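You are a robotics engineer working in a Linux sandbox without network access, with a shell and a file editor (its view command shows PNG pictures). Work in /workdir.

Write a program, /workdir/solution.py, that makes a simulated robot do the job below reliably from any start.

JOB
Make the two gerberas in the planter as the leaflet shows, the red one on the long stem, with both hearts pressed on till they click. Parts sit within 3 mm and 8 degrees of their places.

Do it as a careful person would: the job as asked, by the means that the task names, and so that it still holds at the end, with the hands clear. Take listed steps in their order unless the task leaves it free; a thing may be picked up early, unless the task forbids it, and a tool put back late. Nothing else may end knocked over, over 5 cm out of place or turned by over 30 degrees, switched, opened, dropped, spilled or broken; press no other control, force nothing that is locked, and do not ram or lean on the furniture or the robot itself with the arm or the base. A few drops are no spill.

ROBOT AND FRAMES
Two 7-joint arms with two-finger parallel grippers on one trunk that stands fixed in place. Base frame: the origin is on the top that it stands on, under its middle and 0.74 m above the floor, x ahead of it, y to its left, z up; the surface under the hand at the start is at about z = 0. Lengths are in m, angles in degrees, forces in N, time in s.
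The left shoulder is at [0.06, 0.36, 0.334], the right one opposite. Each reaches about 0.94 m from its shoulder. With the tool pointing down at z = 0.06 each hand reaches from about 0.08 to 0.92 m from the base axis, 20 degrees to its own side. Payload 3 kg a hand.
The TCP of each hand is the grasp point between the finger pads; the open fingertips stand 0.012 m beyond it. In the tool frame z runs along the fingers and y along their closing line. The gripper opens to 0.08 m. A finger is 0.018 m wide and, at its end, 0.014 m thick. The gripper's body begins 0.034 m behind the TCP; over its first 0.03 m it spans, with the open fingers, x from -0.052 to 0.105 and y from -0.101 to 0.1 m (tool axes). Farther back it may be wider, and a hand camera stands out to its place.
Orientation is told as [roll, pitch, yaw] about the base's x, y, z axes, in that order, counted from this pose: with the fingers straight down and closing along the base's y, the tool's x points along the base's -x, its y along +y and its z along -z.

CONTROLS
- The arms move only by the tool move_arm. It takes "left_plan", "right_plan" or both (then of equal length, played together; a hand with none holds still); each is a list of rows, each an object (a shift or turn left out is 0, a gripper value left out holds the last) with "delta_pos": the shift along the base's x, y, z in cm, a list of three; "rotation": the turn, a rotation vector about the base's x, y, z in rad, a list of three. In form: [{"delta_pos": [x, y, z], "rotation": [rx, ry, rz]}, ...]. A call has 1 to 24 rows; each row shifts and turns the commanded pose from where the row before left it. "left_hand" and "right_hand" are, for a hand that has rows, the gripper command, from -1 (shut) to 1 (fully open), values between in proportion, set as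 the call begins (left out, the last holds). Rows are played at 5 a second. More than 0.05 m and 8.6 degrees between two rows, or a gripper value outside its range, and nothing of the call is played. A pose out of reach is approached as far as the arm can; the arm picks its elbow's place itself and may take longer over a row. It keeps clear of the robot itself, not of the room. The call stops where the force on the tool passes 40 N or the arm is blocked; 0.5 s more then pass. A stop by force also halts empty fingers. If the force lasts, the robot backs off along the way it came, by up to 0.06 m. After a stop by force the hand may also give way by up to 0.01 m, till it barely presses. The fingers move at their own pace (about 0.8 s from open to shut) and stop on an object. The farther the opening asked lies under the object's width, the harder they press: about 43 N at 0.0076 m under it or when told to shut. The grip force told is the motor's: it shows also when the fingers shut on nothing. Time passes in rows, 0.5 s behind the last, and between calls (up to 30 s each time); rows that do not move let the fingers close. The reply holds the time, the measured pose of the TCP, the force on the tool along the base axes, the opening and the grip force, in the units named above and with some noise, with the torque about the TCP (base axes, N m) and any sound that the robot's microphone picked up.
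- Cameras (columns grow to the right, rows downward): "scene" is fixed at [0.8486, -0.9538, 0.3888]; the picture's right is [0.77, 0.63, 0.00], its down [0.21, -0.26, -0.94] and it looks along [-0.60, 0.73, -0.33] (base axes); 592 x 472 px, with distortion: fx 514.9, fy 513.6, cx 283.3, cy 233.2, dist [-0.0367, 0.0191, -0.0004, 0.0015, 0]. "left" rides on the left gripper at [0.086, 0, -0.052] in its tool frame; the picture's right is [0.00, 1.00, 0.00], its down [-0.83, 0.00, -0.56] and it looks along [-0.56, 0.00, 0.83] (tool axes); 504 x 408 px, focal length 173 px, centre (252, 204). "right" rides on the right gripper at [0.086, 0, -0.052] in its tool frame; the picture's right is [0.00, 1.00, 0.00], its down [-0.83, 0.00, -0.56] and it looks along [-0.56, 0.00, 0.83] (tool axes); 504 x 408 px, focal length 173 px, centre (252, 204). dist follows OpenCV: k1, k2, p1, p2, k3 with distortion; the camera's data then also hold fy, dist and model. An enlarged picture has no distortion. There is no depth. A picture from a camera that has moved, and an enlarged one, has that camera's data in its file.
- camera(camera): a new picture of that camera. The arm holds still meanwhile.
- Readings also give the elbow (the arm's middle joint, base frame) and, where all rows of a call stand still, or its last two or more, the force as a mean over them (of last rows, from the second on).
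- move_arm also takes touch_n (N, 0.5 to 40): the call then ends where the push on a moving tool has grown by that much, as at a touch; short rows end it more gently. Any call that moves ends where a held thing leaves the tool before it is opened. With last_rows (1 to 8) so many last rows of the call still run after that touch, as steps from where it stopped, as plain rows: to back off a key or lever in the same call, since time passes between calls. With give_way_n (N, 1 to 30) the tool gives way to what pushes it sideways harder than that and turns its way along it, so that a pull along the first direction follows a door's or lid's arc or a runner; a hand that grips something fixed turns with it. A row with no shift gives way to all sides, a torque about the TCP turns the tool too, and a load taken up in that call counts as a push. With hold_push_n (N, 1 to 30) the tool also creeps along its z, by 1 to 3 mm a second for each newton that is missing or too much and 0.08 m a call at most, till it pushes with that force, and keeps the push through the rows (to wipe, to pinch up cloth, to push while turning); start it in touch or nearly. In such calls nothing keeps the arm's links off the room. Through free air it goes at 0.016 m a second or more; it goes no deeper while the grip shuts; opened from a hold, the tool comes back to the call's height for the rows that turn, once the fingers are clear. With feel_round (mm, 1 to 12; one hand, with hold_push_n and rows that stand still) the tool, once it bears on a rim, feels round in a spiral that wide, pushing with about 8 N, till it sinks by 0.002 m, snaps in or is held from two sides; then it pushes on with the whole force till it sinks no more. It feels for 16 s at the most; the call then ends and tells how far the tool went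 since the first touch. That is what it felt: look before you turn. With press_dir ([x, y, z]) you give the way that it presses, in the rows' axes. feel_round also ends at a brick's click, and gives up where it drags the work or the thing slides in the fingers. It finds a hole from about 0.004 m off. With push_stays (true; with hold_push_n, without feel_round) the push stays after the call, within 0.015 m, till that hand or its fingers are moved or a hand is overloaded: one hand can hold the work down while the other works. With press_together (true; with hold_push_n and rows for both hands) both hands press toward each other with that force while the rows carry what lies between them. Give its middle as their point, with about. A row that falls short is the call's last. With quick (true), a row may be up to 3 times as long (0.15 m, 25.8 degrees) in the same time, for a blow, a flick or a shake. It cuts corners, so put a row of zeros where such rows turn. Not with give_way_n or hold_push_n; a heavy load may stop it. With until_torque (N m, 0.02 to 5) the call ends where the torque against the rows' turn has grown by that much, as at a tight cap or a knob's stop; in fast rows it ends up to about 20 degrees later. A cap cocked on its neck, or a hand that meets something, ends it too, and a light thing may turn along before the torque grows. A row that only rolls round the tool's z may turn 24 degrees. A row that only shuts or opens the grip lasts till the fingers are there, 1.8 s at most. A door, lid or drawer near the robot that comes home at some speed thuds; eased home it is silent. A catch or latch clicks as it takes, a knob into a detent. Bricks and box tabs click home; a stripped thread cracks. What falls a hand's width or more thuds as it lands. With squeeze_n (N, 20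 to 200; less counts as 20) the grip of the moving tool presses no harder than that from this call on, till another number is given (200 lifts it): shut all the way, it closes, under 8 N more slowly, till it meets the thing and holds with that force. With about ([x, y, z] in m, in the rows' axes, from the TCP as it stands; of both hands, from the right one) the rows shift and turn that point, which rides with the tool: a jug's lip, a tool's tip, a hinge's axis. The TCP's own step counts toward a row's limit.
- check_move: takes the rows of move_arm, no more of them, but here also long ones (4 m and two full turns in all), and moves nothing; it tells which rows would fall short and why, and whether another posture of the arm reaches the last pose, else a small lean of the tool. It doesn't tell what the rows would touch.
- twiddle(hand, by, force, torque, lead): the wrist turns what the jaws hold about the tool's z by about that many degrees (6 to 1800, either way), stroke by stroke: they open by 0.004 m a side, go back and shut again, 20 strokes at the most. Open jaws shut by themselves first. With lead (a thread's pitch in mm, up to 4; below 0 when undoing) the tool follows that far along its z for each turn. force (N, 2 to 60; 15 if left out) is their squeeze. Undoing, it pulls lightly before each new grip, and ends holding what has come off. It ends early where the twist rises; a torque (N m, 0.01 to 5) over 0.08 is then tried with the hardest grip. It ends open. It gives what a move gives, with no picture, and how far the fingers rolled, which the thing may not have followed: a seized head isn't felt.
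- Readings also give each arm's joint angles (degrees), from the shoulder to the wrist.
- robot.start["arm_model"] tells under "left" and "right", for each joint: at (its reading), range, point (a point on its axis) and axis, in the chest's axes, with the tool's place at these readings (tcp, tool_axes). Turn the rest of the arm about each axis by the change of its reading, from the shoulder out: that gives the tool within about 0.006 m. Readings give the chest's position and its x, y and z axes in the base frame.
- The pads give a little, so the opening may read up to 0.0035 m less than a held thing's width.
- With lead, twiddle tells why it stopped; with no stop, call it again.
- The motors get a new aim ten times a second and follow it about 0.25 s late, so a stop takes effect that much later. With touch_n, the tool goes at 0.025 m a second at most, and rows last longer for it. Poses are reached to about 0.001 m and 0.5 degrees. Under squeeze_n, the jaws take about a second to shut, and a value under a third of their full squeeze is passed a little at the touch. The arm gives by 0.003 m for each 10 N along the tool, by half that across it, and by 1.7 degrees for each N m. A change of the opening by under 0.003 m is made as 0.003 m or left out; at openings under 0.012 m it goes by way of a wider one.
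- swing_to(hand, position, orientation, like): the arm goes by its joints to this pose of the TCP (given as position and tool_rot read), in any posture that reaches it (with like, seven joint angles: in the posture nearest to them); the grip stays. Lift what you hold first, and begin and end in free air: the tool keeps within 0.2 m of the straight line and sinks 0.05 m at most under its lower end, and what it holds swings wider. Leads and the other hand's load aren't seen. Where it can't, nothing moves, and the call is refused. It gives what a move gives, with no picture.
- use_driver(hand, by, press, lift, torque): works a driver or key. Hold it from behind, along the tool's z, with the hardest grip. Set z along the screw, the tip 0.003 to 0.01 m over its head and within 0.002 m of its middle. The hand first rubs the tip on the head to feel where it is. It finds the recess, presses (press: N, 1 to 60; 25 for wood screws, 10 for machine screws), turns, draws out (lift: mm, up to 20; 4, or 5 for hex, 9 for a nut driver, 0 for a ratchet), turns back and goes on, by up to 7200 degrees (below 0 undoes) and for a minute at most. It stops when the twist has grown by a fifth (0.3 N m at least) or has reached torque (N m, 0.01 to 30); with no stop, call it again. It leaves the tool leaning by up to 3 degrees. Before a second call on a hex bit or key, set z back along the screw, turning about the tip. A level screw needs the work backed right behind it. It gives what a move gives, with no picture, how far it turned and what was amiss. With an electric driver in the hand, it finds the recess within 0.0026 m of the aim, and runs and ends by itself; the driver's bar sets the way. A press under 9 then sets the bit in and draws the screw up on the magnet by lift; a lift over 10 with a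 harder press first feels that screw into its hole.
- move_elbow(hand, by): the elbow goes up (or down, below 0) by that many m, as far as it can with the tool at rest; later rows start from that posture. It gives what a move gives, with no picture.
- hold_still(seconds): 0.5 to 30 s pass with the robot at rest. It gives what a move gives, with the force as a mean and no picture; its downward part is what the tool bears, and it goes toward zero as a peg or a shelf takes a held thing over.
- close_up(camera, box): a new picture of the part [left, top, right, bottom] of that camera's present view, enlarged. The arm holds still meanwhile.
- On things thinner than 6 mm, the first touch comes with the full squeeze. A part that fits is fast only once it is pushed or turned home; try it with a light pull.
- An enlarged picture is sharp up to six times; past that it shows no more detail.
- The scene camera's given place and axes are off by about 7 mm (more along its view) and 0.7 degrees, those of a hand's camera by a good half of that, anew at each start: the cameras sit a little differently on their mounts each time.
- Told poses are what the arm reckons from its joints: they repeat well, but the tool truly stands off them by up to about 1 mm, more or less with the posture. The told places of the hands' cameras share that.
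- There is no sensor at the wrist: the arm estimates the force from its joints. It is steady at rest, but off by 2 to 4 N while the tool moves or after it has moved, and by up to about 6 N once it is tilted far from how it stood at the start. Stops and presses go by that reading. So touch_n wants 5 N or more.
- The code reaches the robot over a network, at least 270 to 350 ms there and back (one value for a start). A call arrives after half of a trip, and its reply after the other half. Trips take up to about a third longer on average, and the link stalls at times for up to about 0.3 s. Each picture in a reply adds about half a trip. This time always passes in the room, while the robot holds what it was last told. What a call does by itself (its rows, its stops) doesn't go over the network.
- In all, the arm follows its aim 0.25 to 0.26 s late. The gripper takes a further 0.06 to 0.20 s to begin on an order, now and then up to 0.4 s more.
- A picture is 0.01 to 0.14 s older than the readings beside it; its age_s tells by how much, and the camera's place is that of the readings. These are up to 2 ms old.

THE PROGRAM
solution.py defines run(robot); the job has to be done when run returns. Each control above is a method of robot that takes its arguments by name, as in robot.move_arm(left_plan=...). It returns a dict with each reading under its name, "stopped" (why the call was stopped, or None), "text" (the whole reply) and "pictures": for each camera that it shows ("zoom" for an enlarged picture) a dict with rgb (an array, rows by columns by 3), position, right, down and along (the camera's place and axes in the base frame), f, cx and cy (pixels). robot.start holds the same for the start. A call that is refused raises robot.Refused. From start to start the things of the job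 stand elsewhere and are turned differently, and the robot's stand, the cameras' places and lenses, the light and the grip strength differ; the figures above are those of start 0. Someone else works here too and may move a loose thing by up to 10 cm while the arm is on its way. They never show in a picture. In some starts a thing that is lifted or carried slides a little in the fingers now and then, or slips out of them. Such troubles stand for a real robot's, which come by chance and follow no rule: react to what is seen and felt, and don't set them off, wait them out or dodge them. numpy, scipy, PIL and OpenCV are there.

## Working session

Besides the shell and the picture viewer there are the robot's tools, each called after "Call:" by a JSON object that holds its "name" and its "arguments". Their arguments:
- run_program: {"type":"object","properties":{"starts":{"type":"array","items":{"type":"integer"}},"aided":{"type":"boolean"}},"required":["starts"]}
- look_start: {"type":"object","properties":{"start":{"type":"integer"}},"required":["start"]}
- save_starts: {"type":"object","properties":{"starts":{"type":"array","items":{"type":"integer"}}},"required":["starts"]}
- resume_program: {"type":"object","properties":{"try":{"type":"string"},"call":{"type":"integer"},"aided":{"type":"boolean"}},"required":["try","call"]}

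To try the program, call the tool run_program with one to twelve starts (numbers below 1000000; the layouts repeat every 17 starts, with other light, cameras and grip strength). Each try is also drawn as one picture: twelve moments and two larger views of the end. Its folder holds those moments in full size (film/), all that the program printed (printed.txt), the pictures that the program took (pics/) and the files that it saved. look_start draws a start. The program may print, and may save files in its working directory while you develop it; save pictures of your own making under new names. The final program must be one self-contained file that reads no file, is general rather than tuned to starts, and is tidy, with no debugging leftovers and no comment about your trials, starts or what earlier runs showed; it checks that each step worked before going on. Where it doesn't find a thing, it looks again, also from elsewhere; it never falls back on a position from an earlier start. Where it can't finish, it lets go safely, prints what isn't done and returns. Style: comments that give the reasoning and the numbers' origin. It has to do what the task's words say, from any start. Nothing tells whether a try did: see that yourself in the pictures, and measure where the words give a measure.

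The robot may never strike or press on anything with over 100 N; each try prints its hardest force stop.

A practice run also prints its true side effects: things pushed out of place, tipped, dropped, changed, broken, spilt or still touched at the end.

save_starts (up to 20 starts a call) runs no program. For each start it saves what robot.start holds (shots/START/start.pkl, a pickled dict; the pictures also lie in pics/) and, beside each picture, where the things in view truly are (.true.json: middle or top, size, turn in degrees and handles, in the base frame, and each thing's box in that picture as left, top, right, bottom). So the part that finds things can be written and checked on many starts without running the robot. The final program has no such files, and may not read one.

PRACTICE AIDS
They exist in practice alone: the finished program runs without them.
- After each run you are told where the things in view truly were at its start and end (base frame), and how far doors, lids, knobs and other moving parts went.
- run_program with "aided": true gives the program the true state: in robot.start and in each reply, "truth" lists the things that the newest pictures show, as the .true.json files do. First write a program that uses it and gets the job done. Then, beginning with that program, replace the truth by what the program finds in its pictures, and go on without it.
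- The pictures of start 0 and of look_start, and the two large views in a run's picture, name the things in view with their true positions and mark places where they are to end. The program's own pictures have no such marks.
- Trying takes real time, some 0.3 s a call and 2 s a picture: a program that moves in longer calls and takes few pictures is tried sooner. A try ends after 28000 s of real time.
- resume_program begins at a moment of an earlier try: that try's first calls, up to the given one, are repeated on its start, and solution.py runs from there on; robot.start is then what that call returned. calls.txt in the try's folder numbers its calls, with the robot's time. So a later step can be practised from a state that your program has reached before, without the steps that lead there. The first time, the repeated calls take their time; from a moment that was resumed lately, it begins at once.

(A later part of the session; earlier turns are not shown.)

Call:
{"name": "run_program", "arguments": {"starts": [190,191,192,194,195,196,197,198,199,200,201,202]}}

```text
start 190: the program ran to its end; ended at 744 s after 441 calls; force stops 0; side effects: none; picture: runs/049_start190/film.png
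truly, at the start (base frame, m): stick planter middle [0.22, -0.165, 0.026], turned 72.0 degrees; long green stem middle [0.338, -0.055, 0.083], turned 48.0 degrees; green sepal ring middle [0.011, -0.188, 0.006], turned 35.0 degrees; large red petal ring middle [0.31, 0.158, 0.006], turned 151.0 degrees; small red petal ring middle [0.466, -0.285, 0.006], turned 140.0 degrees; short green stem middle [0.412, -0.122, 0.066], turned 48.0 degrees; green sepal ring middle [0.456, -0.504, 0.006], turned -61.0 degrees; large yellow petal ring middle [0.541, -0.173, 0.006], turned -54.0 degrees; small yellow petal ring middle [0.077, 0.116, 0.006], turned 34.0 degrees; brown flower heart middle [0.449, -0.012, 0.007], turned 17.0 degrees; brown flower heart middle [0.385, -0.268, 0.007], turned 94.0 degrees; leaflet middle [0.606, 0.029, 0.133], turned -42.0 degrees; stem block middle [0.375, -0.089, 0.015], turned -42.0 degrees
truly, at the end (base frame, m): stick planter middle [0.22, -0.165, 0.026], turned 72.0 degrees; long green stem middle [0.238, -0.11, 0.103], turned 39.0 degrees; green sepal ring middle [0.203, -0.22, 0.116], turned -78.0 degrees; large red petal ring middle [0.238, -0.11, 0.162], turned 166.0 degrees; small red petal ring middle [0.239, -0.109, 0.173], turned 155.0 degrees; short green stem middle [0.203, -0.22, 0.086], turned 132.0 degrees; green sepal ring middle [0.238, -0.11, 0.151], turned 30.0 degrees; large yellow petal ring middle [0.203, -0.22, 0.127], turned 28.0 degrees; small yellow petal ring middle [0.203, -0.22, 0.138], turned 44.0 degrees; brown flower heart middle [0.238, -0.11, 0.186], turned -8.0 degrees; brown flower heart middle [0.203, -0.22, 0.151], turned -100.0 degrees
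no free way for the right arm
Both gerberas are made.

start 191: the program ran to its end; ended at 875 s after 554 calls; force stops 0; side effects: none; picture: runs/049_start191/film.png
truly, at the start (base frame, m): stick planter middle [0.273, 0.178, 0.026], turned -128.0 degrees; long green stem middle [0.433, 0.125, 0.083], turned -46.0 degrees; green sepal ring middle [0.343, 0.392, 0.006], turned -34.0 degrees; large red petal ring middle [0.532, 0.303, 0.006], turned -162.0 degrees; small red petal ring middle [0.202, -0.219, 0.006], turned -152.0 degrees; short green stem middle [0.36, 0.056, 0.066], turned -46.0 degrees; green sepal ring middle [0.127, 0.067, 0.006], turned -36.0 degrees; large yellow petal ring middle [0.285, -0.032, 0.006], turned -46.0 degrees; small yellow petal ring middle [0.652, 0.422, 0.006], turned -52.0 degrees; brown flower heart middle [0.404, 0.257, 0.007], turned -96.0 degrees; brown flower heart middle [0.152, 0.208, 0.007], turned -57.0 degrees; leaflet middle [0.586, 0.01, 0.133], turned -131.0 degrees; stem block middle [0.397, 0.091, 0.015], turned -136.0 degrees
truly, at the end (base frame, m): stick planter middle [0.273, 0.178, 0.026], turned -128.0 degrees; long green stem middle [0.308, 0.223, 0.103], turned -30.0 degrees; green sepal ring middle [0.308, 0.223, 0.151], turned -84.0 degrees; large red petal ring middle [0.308, 0.224, 0.162], turned -177.0 degrees; small red petal ring middle [0.308, 0.223, 0.173], turned 78.0 degrees; short green stem middle [0.236, 0.132, 0.086], turned -32.0 degrees; green sepal ring middle [0.236, 0.132, 0.116], turned 169.0 degrees; large yellow petal ring middle [0.236, 0.132, 0.127], turned -116.0 degrees; small yellow petal ring middle [0.237, 0.132, 0.138], turned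 -28.0 degrees; brown flower heart middle [0.236, 0.132, 0.151], turned 123.0 degrees; brown flower heart middle [0.308, 0.223, 0.186], turned -70.0 degrees
the sepal ring has slipped out of the fingers
the sepal ring is not on its seat
the large red ring has slipped out of the fingers
Both gerberas are made.

start 192: the program ran to its end; ended at 848 s after 510 calls; force stops 0; side effects: none; picture: runs/049_start192/film.png
truly, at the start (base frame, m): stick planter middle [0.238, -0.271, 0.026], turned 91.0 degrees; long green stem middle [0.349, -0.09, 0.083], turned 23.0 degrees; green sepal ring middle [0.063, -0.226, 0.006], turned -173.0 degrees; large red petal ring middle [0.225, -0.024, 0.006], turned 129.0 degrees; small red petal ring middle [0.489, -0.402, 0.006], turned -55.0 degrees; short green stem middle [0.388, -0.182, 0.066], turned 23.0 degrees; green sepal ring middle [0.344, -0.386, 0.006], turned 138.0 degrees; large yellow petal ring middle [0.61, -0.256, 0.006], turned -123.0 degrees; small yellow petal ring middle [0.29, 0.22, 0.006], turned -169.0 degrees; brown flower heart middle [0.085, 0.016, 0.007], turned -164.0 degrees; brown flower heart middle [0.477, -0.206, 0.007], turned 111.0 degrees; leaflet middle [0.596, 0.008, 0.133], turned -45.0 degrees; stem block middle [0.368, -0.136, 0.015], turned -67.0 degrees
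truly, at the end (base frame, m): stick planter middle [0.238, -0.271, 0.026], turned 91.0 degrees; long green stem middle [0.237, -0.213, 0.103], turned -61.0 degrees; green sepal ring middle [0.237, -0.214, 0.151], turned 118.0 degrees; large red petal ring middle [0.237, -0.214, 0.162], turned 133.0 degrees; small red petal ring middle [0.237, -0.213, 0.173], turned 15.0 degrees; short green stem middle [0.239, -0.329, 0.086], turned 98.0 degrees; green sepal ring middle [0.239, -0.328, 0.116], turned 93.0 degrees; large yellow petal ring middle [0.239, -0.329, 0.127], turned 123.0 degrees; small yellow petal ring middle [0.239, -0.329, 0.138], turned 51.0 degrees; brown flower heart middle [0.237, -0.213, 0.186], turned -180.0 degrees; brown flower heart middle [0.239, -0.329, 0.151], turned 56.0 degrees
Both gerberas are made.

start 194: the program ran to its end; ended at 702 s after 436 calls; force stops 0; side effects: none; picture: runs/049_start194/film.png
truly, at the start (base frame, m): stick planter middle [0.263, -0.295, 0.026], turned -112.0 degrees; long green stem middle [0.337, -0.077, 0.083], turned 38.0 degrees; green sepal ring middle [0.306, 0.066, 0.006], turned 151.0 degrees; large red petal ring middle [0.24, -0.014, 0.006], turned 130.0 degrees; small red petal ring middle [0.397, -0.421, 0.006], turned 133.0 degrees; short green stem middle [0.398, -0.156, 0.066], turned 38.0 degrees; green sepal ring middle [0.442, -0.046, 0.006], turned 179.0 degrees; large yellow petal ring middle [0.537, -0.53, 0.006], turned -95.0 degrees; small yellow petal ring middle [0.136, -0.108, 0.006], turned 18.0 degrees; brown flower heart middle [0.116, 0.115, 0.007], turned 91.0 degrees; brown flower heart middle [0.462, -0.262, 0.007], turned 121.0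 degrees; leaflet middle [0.556, 0.079, 0.133], turned -48.0 degrees; stem block middle [0.368, -0.117, 0.015], turned -52.0 degrees
truly, at the end (base frame, m): stick planter middle [0.263, -0.295, 0.026], turned -112.0 degrees; long green stem middle [0.286, -0.241, 0.103], turned 33.0 degrees; green sepal ring middle [0.242, -0.348, 0.116], turned -52.0 degrees; large red petal ring middle [0.286, -0.241, 0.162], turned 145.0 degrees; small red petal ring middle [0.287, -0.241, 0.173], turned 174.0 degrees; short green stem middle [0.242, -0.348, 0.086], turned -78.0 degrees; green sepal ring middle [0.286, -0.241, 0.151], turned 164.0 degrees; large yellow petal ring middle [0.242, -0.348, 0.127], turned -124.0 degrees; small yellow petal ring middle [0.242, -0.349, 0.138], turned 58.0 degrees; brown flower heart middle [0.287, -0.242, 0.186], turned 104.0 degrees; brown flower heart middle [0.242, -0.348, 0.151], turned 150.0 degrees
Both gerberas are made.

start 195: the program ran to its end; ended at 693 s after 450 calls; force stops 0; side effects: none; picture: runs/049_start195/film.png
truly, at the start (base frame, m): stick planter middle [0.317, -0.227, 0.026], turned 45.0 degrees; long green stem middle [0.4, -0.045, 0.083], turned 50.0 degrees; green sepal ring middle [0.139, -0.195, 0.006], turned -92.0 degrees; large red petal ring middle [0.296, 0.036, 0.006], turned -151.0 degrees; small red petal ring middle [0.458, -0.387, 0.006], turned -110.0 degrees; short green stem middle [0.477, -0.109, 0.066], turned 50.0 degrees; green sepal ring middle [0.601, -0.375, 0.006], turned -179.0 degrees; large yellow petal ring middle [0.516, -0.24, 0.006], turned -161.0 degrees; small yellow petal ring middle [0.231, -0.127, 0.006], turned -33.0 degrees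; brown flower heart middle [0.095, 0.066, 0.007], turned -94.0 degrees; brown flower heart middle [0.411, -0.557, 0.007], turned 90.0 degrees; leaflet middle [0.577, 0.069, 0.133], turned -47.0 degrees; stem block middle [0.439, -0.077, 0.015], turned -40.0 degrees
truly, at the end (base frame, m): stick planter middle [0.317, -0.227, 0.026], turned 45.0 degrees; long green stem middle [0.358, -0.186, 0.103], turned 38.0 degrees; large red petal ring middle [0.359, -0.187, 0.162], turned -168.0 degrees; small red petal ring middle [0.359, -0.187, 0.173], turned -77.0 degrees; short green stem middle [0.276, -0.268, 0.086], turned 36.0 degrees; green sepal ring middle [0.358, -0.187, 0.151], turned -141.0 degrees; large yellow petal ring middle [0.276, -0.268, 0.127], turned -161.0 degrees; small yellow petal ring middle [0.276, -0.267, 0.138], turned -17.0 degrees; brown flower heart middle [0.358, -0.187, 0.186], turned -156.0 degrees; brown flower heart middle [0.276, -0.268, 0.151], turned 126.0 degrees
the small yellow ring has slipped out of the fingers
Both gerberas are made.

start 196: the program ran to its end; ended at 916 s after 564 calls; force stops 1, the hardest at 40 N; side effects: none; picture: runs/049_start196/film.png
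truly, at the start (base frame, m): stick planter middle [0.251, -0.226, 0.026], turned -147.0 degrees; long green stem middle [0.341, -0.059, 0.083], turned 45.0 degrees; green sepal ring middle [0.1, -0.148, 0.006], turned -98.0 degrees; large red petal ring middle [0.168, -0.008, 0.006], turned -157.0 degrees; small red petal ring middle [0.557, -0.326, 0.006], turned 162.0 degrees; short green stem middle [0.411, -0.13, 0.066], turned 45.0 degrees; green sepal ring middle [0.421, -0.338, 0.006], turned -118.0 degrees; large yellow petal ring middle [0.338, -0.453, 0.006], turned 177.0 degrees; small yellow petal ring middle [0.166, 0.197, 0.006], turned -171.0 degrees; brown flower heart middle [0.258, 0.054, 0.007], turned -92.0 degrees; brown flower heart middle [0.325, -0.292, 0.007], turned 93.0 degrees; leaflet middle [0.511, 0.052, 0.133], turned -38.0 degrees; stem block middle [0.376, -0.094, 0.015], turned -45.0 degrees
truly, at the end (base frame, m): stick planter middle [0.251, -0.226, 0.026], turned -147.0 degrees; long green stem middle [0.3, -0.195, 0.103], turned 36.0 degrees; green sepal ring middle [0.3, -0.195, 0.151], turned -104.0 degrees; large red petal ring middle [0.3, -0.195, 0.162], turned -151.0 degrees; small red petal ring middle [0.3, -0.195, 0.173], turned -168.0 degrees; short green stem middle [0.203, -0.257, 0.086], turned 15.0 degrees; green sepal ring middle [0.202, -0.257, 0.116], turned -144.0 degrees; large yellow petal ring middle [0.202, -0.257, 0.127], turned -36.0 degrees; small yellow petal ring middle [0.202, -0.257, 0.138], turned -131.0 degrees; brown flower heart middle [0.202, -0.257, 0.151], turned 134.0 degrees; brown flower heart middle [0.3, -0.195, 0.186], turned 143.0 degrees
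the sepal ring has slipped out of the fingers
Both gerberas are made.

start 197: the program ran to its end; ended at 734 s after 453 calls; force stops 0; side effects: none; picture: runs/049_start197/film.png
truly, at the start (base frame, m): stick planter middle [0.326, -0.204, 0.026], turned -47.0 degrees; long green stem middle [0.365, -0.058, 0.083], turned 58.0 degrees; green sepal ring middle [0.131, 0.061, 0.006], turned -116.0 degrees; large red petal ring middle [0.3, 0.072, 0.006], turned 66.0 degrees; small red petal ring middle [0.255, -0.277, 0.006], turned 146.0 degrees; short green stem middle [0.45, -0.111, 0.066], turned 58.0 degrees; green sepal ring middle [0.495, -0.502, 0.006], turned 28.0 degrees; large yellow petal ring middle [0.534, -0.184, 0.006], turned -36.0 degrees; small yellow petal ring middle [0.187, 0.168, 0.006], turned 171.0 degrees; brown flower heart middle [0.153, -0.067, 0.007], turned -14.0 degrees; brown flower heart middle [0.646, -0.406, 0.007], turned -35.0 degrees; leaflet middle [0.627, 0.021, 0.133], turned -43.0 degrees; stem block middle [0.408, -0.084, 0.015], turned -32.0 degrees
truly, at the end (base frame, m): stick planter middle [0.326, -0.204, 0.026], turned -47.0 degrees; long green stem middle [0.286, -0.162, 0.103], turned 44.0 degrees; green sepal ring middle [0.366, -0.247, 0.116], turned 155.0 degrees; large red petal ring middle [0.286, -0.162, 0.162], turned 36.0 degrees; small red petal ring middle [0.286, -0.162, 0.173], turned -164.0 degrees; short green stem middle [0.366, -0.247, 0.086], turned 64.0 degrees; green sepal ring middle [0.286, -0.162, 0.151], turned 113.0 degrees; large yellow petal ring middle [0.366, -0.247, 0.127], turned -118.0 degrees; small yellow petal ring middle [0.366, -0.247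, 0.138], turned 75.0 degrees; brown flower heart middle [0.366, -0.247, 0.151], turned -33.0 degrees; brown flower heart middle [0.286, -0.162, 0.186], turned -20.0 degrees
Both gerberas are made.

start 198: the program ran to its end; ended at 744 s after 462 calls; force stops 0; side effects: none; picture: runs/049_start198/film.png
truly, at the start (base frame, m): stick planter middle [0.248, -0.26, 0.026], turned 121.0 degrees; long green stem middle [0.34, -0.107, 0.083], turned 56.0 degrees; large red petal ring middle [0.19, 0.042, 0.006], turned 139.0 degrees; small red petal ring middle [0.54, -0.18, 0.006], turned 129.0 degrees; short green stem middle [0.423, -0.163, 0.066], turned 56.0 degrees; green sepal ring middle [0.564, -0.347, 0.006], turned -102.0 degrees; large yellow petal ring middle [0.589, -0.496, 0.006], turned 49.0 degrees; small yellow petal ring middle [0.056, 0.12, 0.006], turned 38.0 degrees; brown flower heart middle [0.345, 0.064, 0.007], turned 22.0 degrees; brown flower heart middle [0.5, -0.42, 0.007], turned 4.0 degrees; leaflet middle [0.602, 0.017, 0.133], turned -48.0 degrees; stem block middle [0.381, -0.135, 0.015], turned -34.0 degrees
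truly, at the end (base frame, m): stick planter middle [0.248, -0.26, 0.026], turned 121.0 degrees; long green stem middle [0.218, -0.21, 0.103], turned 56.0 degrees; green sepal ring middle [0.277, -0.309, 0.116], turned 154.0 degrees; large red petal ring middle [0.218, -0.211, 0.162], turned -171.0 degrees; small red petal ring middle [0.218, -0.211, 0.173], turned 99.0 degrees; short green stem middle [0.277, -0.31, 0.086], turned -8.0 degrees; green sepal ring middle [0.218, -0.21, 0.151], turned -114.0 degrees; large yellow petal ring middle [0.277, -0.309, 0.127], turned 69.0 degrees; small yellow petal ring middle [0.277, -0.309, 0.138], turned 14.0 degrees; brown flower heart middle [0.277, -0.31, 0.151], turned -16.0 degrees; brown flower heart middle [0.218, -0.21, 0.186], turned 59.0 degrees
the large red ring is not where it was
Both gerberas are made.

start 199: the program ran to its end; ended at 652 s after 410 calls; force stops 0; side effects: none; picture: runs/049_start199/film.png
truly, at the start (base frame, m): stick planter middle [0.257, 0.232, 0.026], turned -7.0 degrees; long green stem middle [0.475, 0.077, 0.083], turned -61.0 degrees; green sepal ring middle [0.66, 0.385, 0.006], turned -51.0 degrees; large red petal ring middle [0.432, 0.302, 0.006], turned -59.0 degrees; small red petal ring middle [0.068, -0.095, 0.006], turned -115.0 degrees; short green stem middle [0.388, 0.028, 0.066], turned -61.0 degrees; green sepal ring middle [0.084, 0.144, 0.006], turned -155.0 degrees; large yellow petal ring middle [0.273, -0.023, 0.006], turned -122.0 degrees; small yellow petal ring middle [0.571, 0.267, 0.006], turned -120.0 degrees; brown flower heart middle [0.493, 0.187, 0.007], turned -145.0 degrees; brown flower heart middle [0.139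, 0.083, 0.007], turned -12.0 degrees; leaflet middle [0.597, -0.041, 0.133], turned -133.0 degrees; stem block middle [0.432, 0.053, 0.015], turned -151.0 degrees
truly, at the end (base frame, m): stick planter middle [0.257, 0.232, 0.026], turned -7.0 degrees; long green stem middle [0.199, 0.239, 0.103], turned 145.0 degrees; green sepal ring middle [0.199, 0.239, 0.151], turned -116.0 degrees; large red petal ring middle [0.199, 0.239, 0.162], turned -44.0 degrees; small red petal ring middle [0.199, 0.239, 0.173], turned -105.0 degrees; short green stem middle [0.314, 0.226, 0.086], turned -46.0 degrees; green sepal ring middle [0.314, 0.226, 0.116], turned -141.0 degrees; large yellow petal ring middle [0.314, 0.225, 0.127], turned -143.0 degrees; small yellow petal ring middle [0.315, 0.226, 0.138], turned 49.0 degrees; brown flower heart middle [0.199, 0.239, 0.186], turned -180.0 degrees; brown flower heart middle [0.314, 0.226, 0.151], turned -63.0 degrees
Both gerberas are made.

start 200: the program ran to its end; ended at 671 s after 439 calls; force stops 0; side effects: none; picture: runs/049_start200/film.png
truly, at the start (base frame, m): stick planter middle [0.316, -0.238, 0.026], turned 93.0 degrees; long green stem middle [0.382, -0.064, 0.083], turned 45.0 degrees; green sepal ring middle [0.154, 0.183, 0.006], turned -92.0 degrees; large red petal ring middle [0.214, 0.014, 0.006], turned -130.0 degrees; small red petal ring middle [0.659, -0.291, 0.006], turned -69.0 degrees; short green stem middle [0.454, -0.134, 0.066], turned 45.0 degrees; green sepal ring middle [0.556, -0.428, 0.006], turned 85.0 degrees; large yellow petal ring middle [0.562, -0.207, 0.006], turned 43.0 degrees; small yellow petal ring middle [0.107, -0.188, 0.006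], turned 68.0 degrees; brown flower heart middle [0.074, -0.073, 0.007], turned 117.0 degrees; brown flower heart middle [0.423, -0.416, 0.007], turned 99.0 degrees; leaflet middle [0.61, 0.043, 0.133], turned -46.0 degrees; stem block middle [0.418, -0.099, 0.015], turned -45.0 degrees
truly, at the end (base frame, m): stick planter middle [0.316, -0.238, 0.026], turned 93.0 degrees; long green stem middle [0.314, -0.18, 0.103], turned 35.0 degrees; green sepal ring middle [0.319, -0.296, 0.116], turned -100.0 degrees; large red petal ring middle [0.314, -0.18, 0.162], turned -129.0 degrees; small red petal ring middle [0.314, -0.18, 0.173], turned -69.0 degrees; short green stem middle [0.318, -0.296, 0.086], turned 31.0 degrees; green sepal ring middle [0.314, -0.18, 0.151], turned 99.0 degrees; large yellow petal ring middle [0.319, -0.296, 0.127], turned -3.0 degrees; small yellow petal ring middle [0.318, -0.296, 0.138], turned 78.0 degrees; brown flower heart middle [0.314, -0.18, 0.186], turned -123.0 degrees; brown flower heart middle [0.318, -0.296, 0.151], turned 159.0 degrees
Both gerberas are made.

start 201: the program ran to its end; ended at 817 s after 508 calls; force stops 0; side effects: none; picture: runs/049_start201/film.png
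truly, at the start (base frame, m): stick planter middle [0.244, -0.203, 0.026], turned 37.0 degrees; long green stem middle [0.391, -0.02, 0.083], turned 29.0 degrees; green sepal ring middle [0.171, -0.039, 0.006], turned -104.0 degrees; large red petal ring middle [0.307, 0.05, 0.006], turned 143.0 degrees; small red petal ring middle [0.706, -0.363, 0.006], turned 23.0 degrees; short green stem middle [0.439, -0.108, 0.066], turned 29.0 degrees; green sepal ring middle [0.386, -0.402, 0.006], turned 109.0 degrees; large yellow petal ring middle [0.541, -0.319, 0.006], turned 16.0 degrees; small yellow petal ring middle [0.297, 0.208, 0.006], turned 47.0 degrees; brown flower heart middle [0.169, 0.103, 0.007], turned 119.0 degrees; brown flower heart middle [0.552, -0.443, 0.007], turned -90.0 degrees; leaflet middle [0.568, 0.06, 0.133], turned -41.0 degrees; stem block middle [0.415, -0.064, 0.015], turned -61.0 degrees
truly, at the end (base frame, m): stick planter middle [0.244, -0.203, 0.026], turned 37.0 degrees; long green stem middle [0.291, -0.168, 0.103], turned 15.0 degrees; green sepal ring middle [0.198, -0.238, 0.116], turned -77.0 degrees; large red petal ring middle [0.291, -0.168, 0.162], turned 119.0 degrees; small red petal ring middle [0.291, -0.168, 0.173], turned 69.0 degrees; short green stem middle [0.198, -0.238, 0.086], turned -101.0 degrees; green sepal ring middle [0.291, -0.168, 0.151], turned -95.0 degrees; large yellow petal ring middle [0.198, -0.238, 0.127], turned -146.0 degrees; small yellow petal ring middle [0.198, -0.238, 0.138], turned -62.0 degrees; brown flower heart middle [0.198, -0.238, 0.151], turned 149.0 degrees; brown flower heart middle [0.291, -0.168, 0.186], turned 5.0 degrees
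the sepal ring is not where it was
the sepal ring has slipped out of the fingers
the large yellow ring has slipped out of the fingers
Both gerberas are made.

start 202: the program ran to its end; ended at 837 s after 511 calls; force stops 0; side effects: none; picture: runs/049_start202/film.png
truly, at the start (base frame, m): stick planter middle [0.237, -0.229, 0.026], turned 56.0 degrees; long green stem middle [0.382, -0.03, 0.083], turned 22.0 degrees; green sepal ring middle [0.104, -0.133, 0.006], turned -164.0 degrees; large red petal ring middle [0.228, 0.045, 0.006], turned -57.0 degrees; small red petal ring middle [0.411, -0.342, 0.006], turned -141.0 degrees; short green stem middle [0.419, -0.123, 0.066], turned 22.0 degrees; green sepal ring middle [0.408, -0.481, 0.006], turned 47.0 degrees; large yellow petal ring middle [0.564, -0.205, 0.006], turned -101.0 degrees; small yellow petal ring middle [0.093, 0.103, 0.006], turned -38.0 degrees; brown flower heart middle [0.156, -0.009, 0.007], turned -106.0 degrees; brown flower heart middle [0.536, -0.528, 0.007], turned 20.0 degrees; leaflet middle [0.598, 0.021, 0.133], turned -44.0 degrees; pen pot middle [0.981, -0.288, 0.049], turned -31.0 degrees; stem block middle [0.4, -0.077, 0.015], turned -68.0 degrees
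truly, at the end (base frame, m): stick planter middle [0.237, -0.229, 0.026], turned 56.0 degrees; long green stem middle [0.271, -0.181, 0.103], turned 1.0 degrees; large red petal ring middle [0.272, -0.182, 0.162], turned -83.0 degrees; small red petal ring middle [0.272, -0.181, 0.173], turned -148.0 degrees; short green stem middle [0.204, -0.277, 0.086], turned -135.0 degrees; green sepal ring middle [0.272, -0.181, 0.151], turned 106.0 degrees; large yellow petal ring middle [0.204, -0.277, 0.127], turned -149.0 degrees; small yellow petal ring middle [0.204, -0.277, 0.138], turned 146.0 degrees; brown flower heart middle [0.204, -0.277, 0.151], turned -118.0 degrees; brown flower heart middle [0.273, -0.181, 0.186], turned -111.0 degrees
the large red ring is not where it was
the large red ring is not where it was
the heart has slipped out of the fingers
Both gerberas are made.
```

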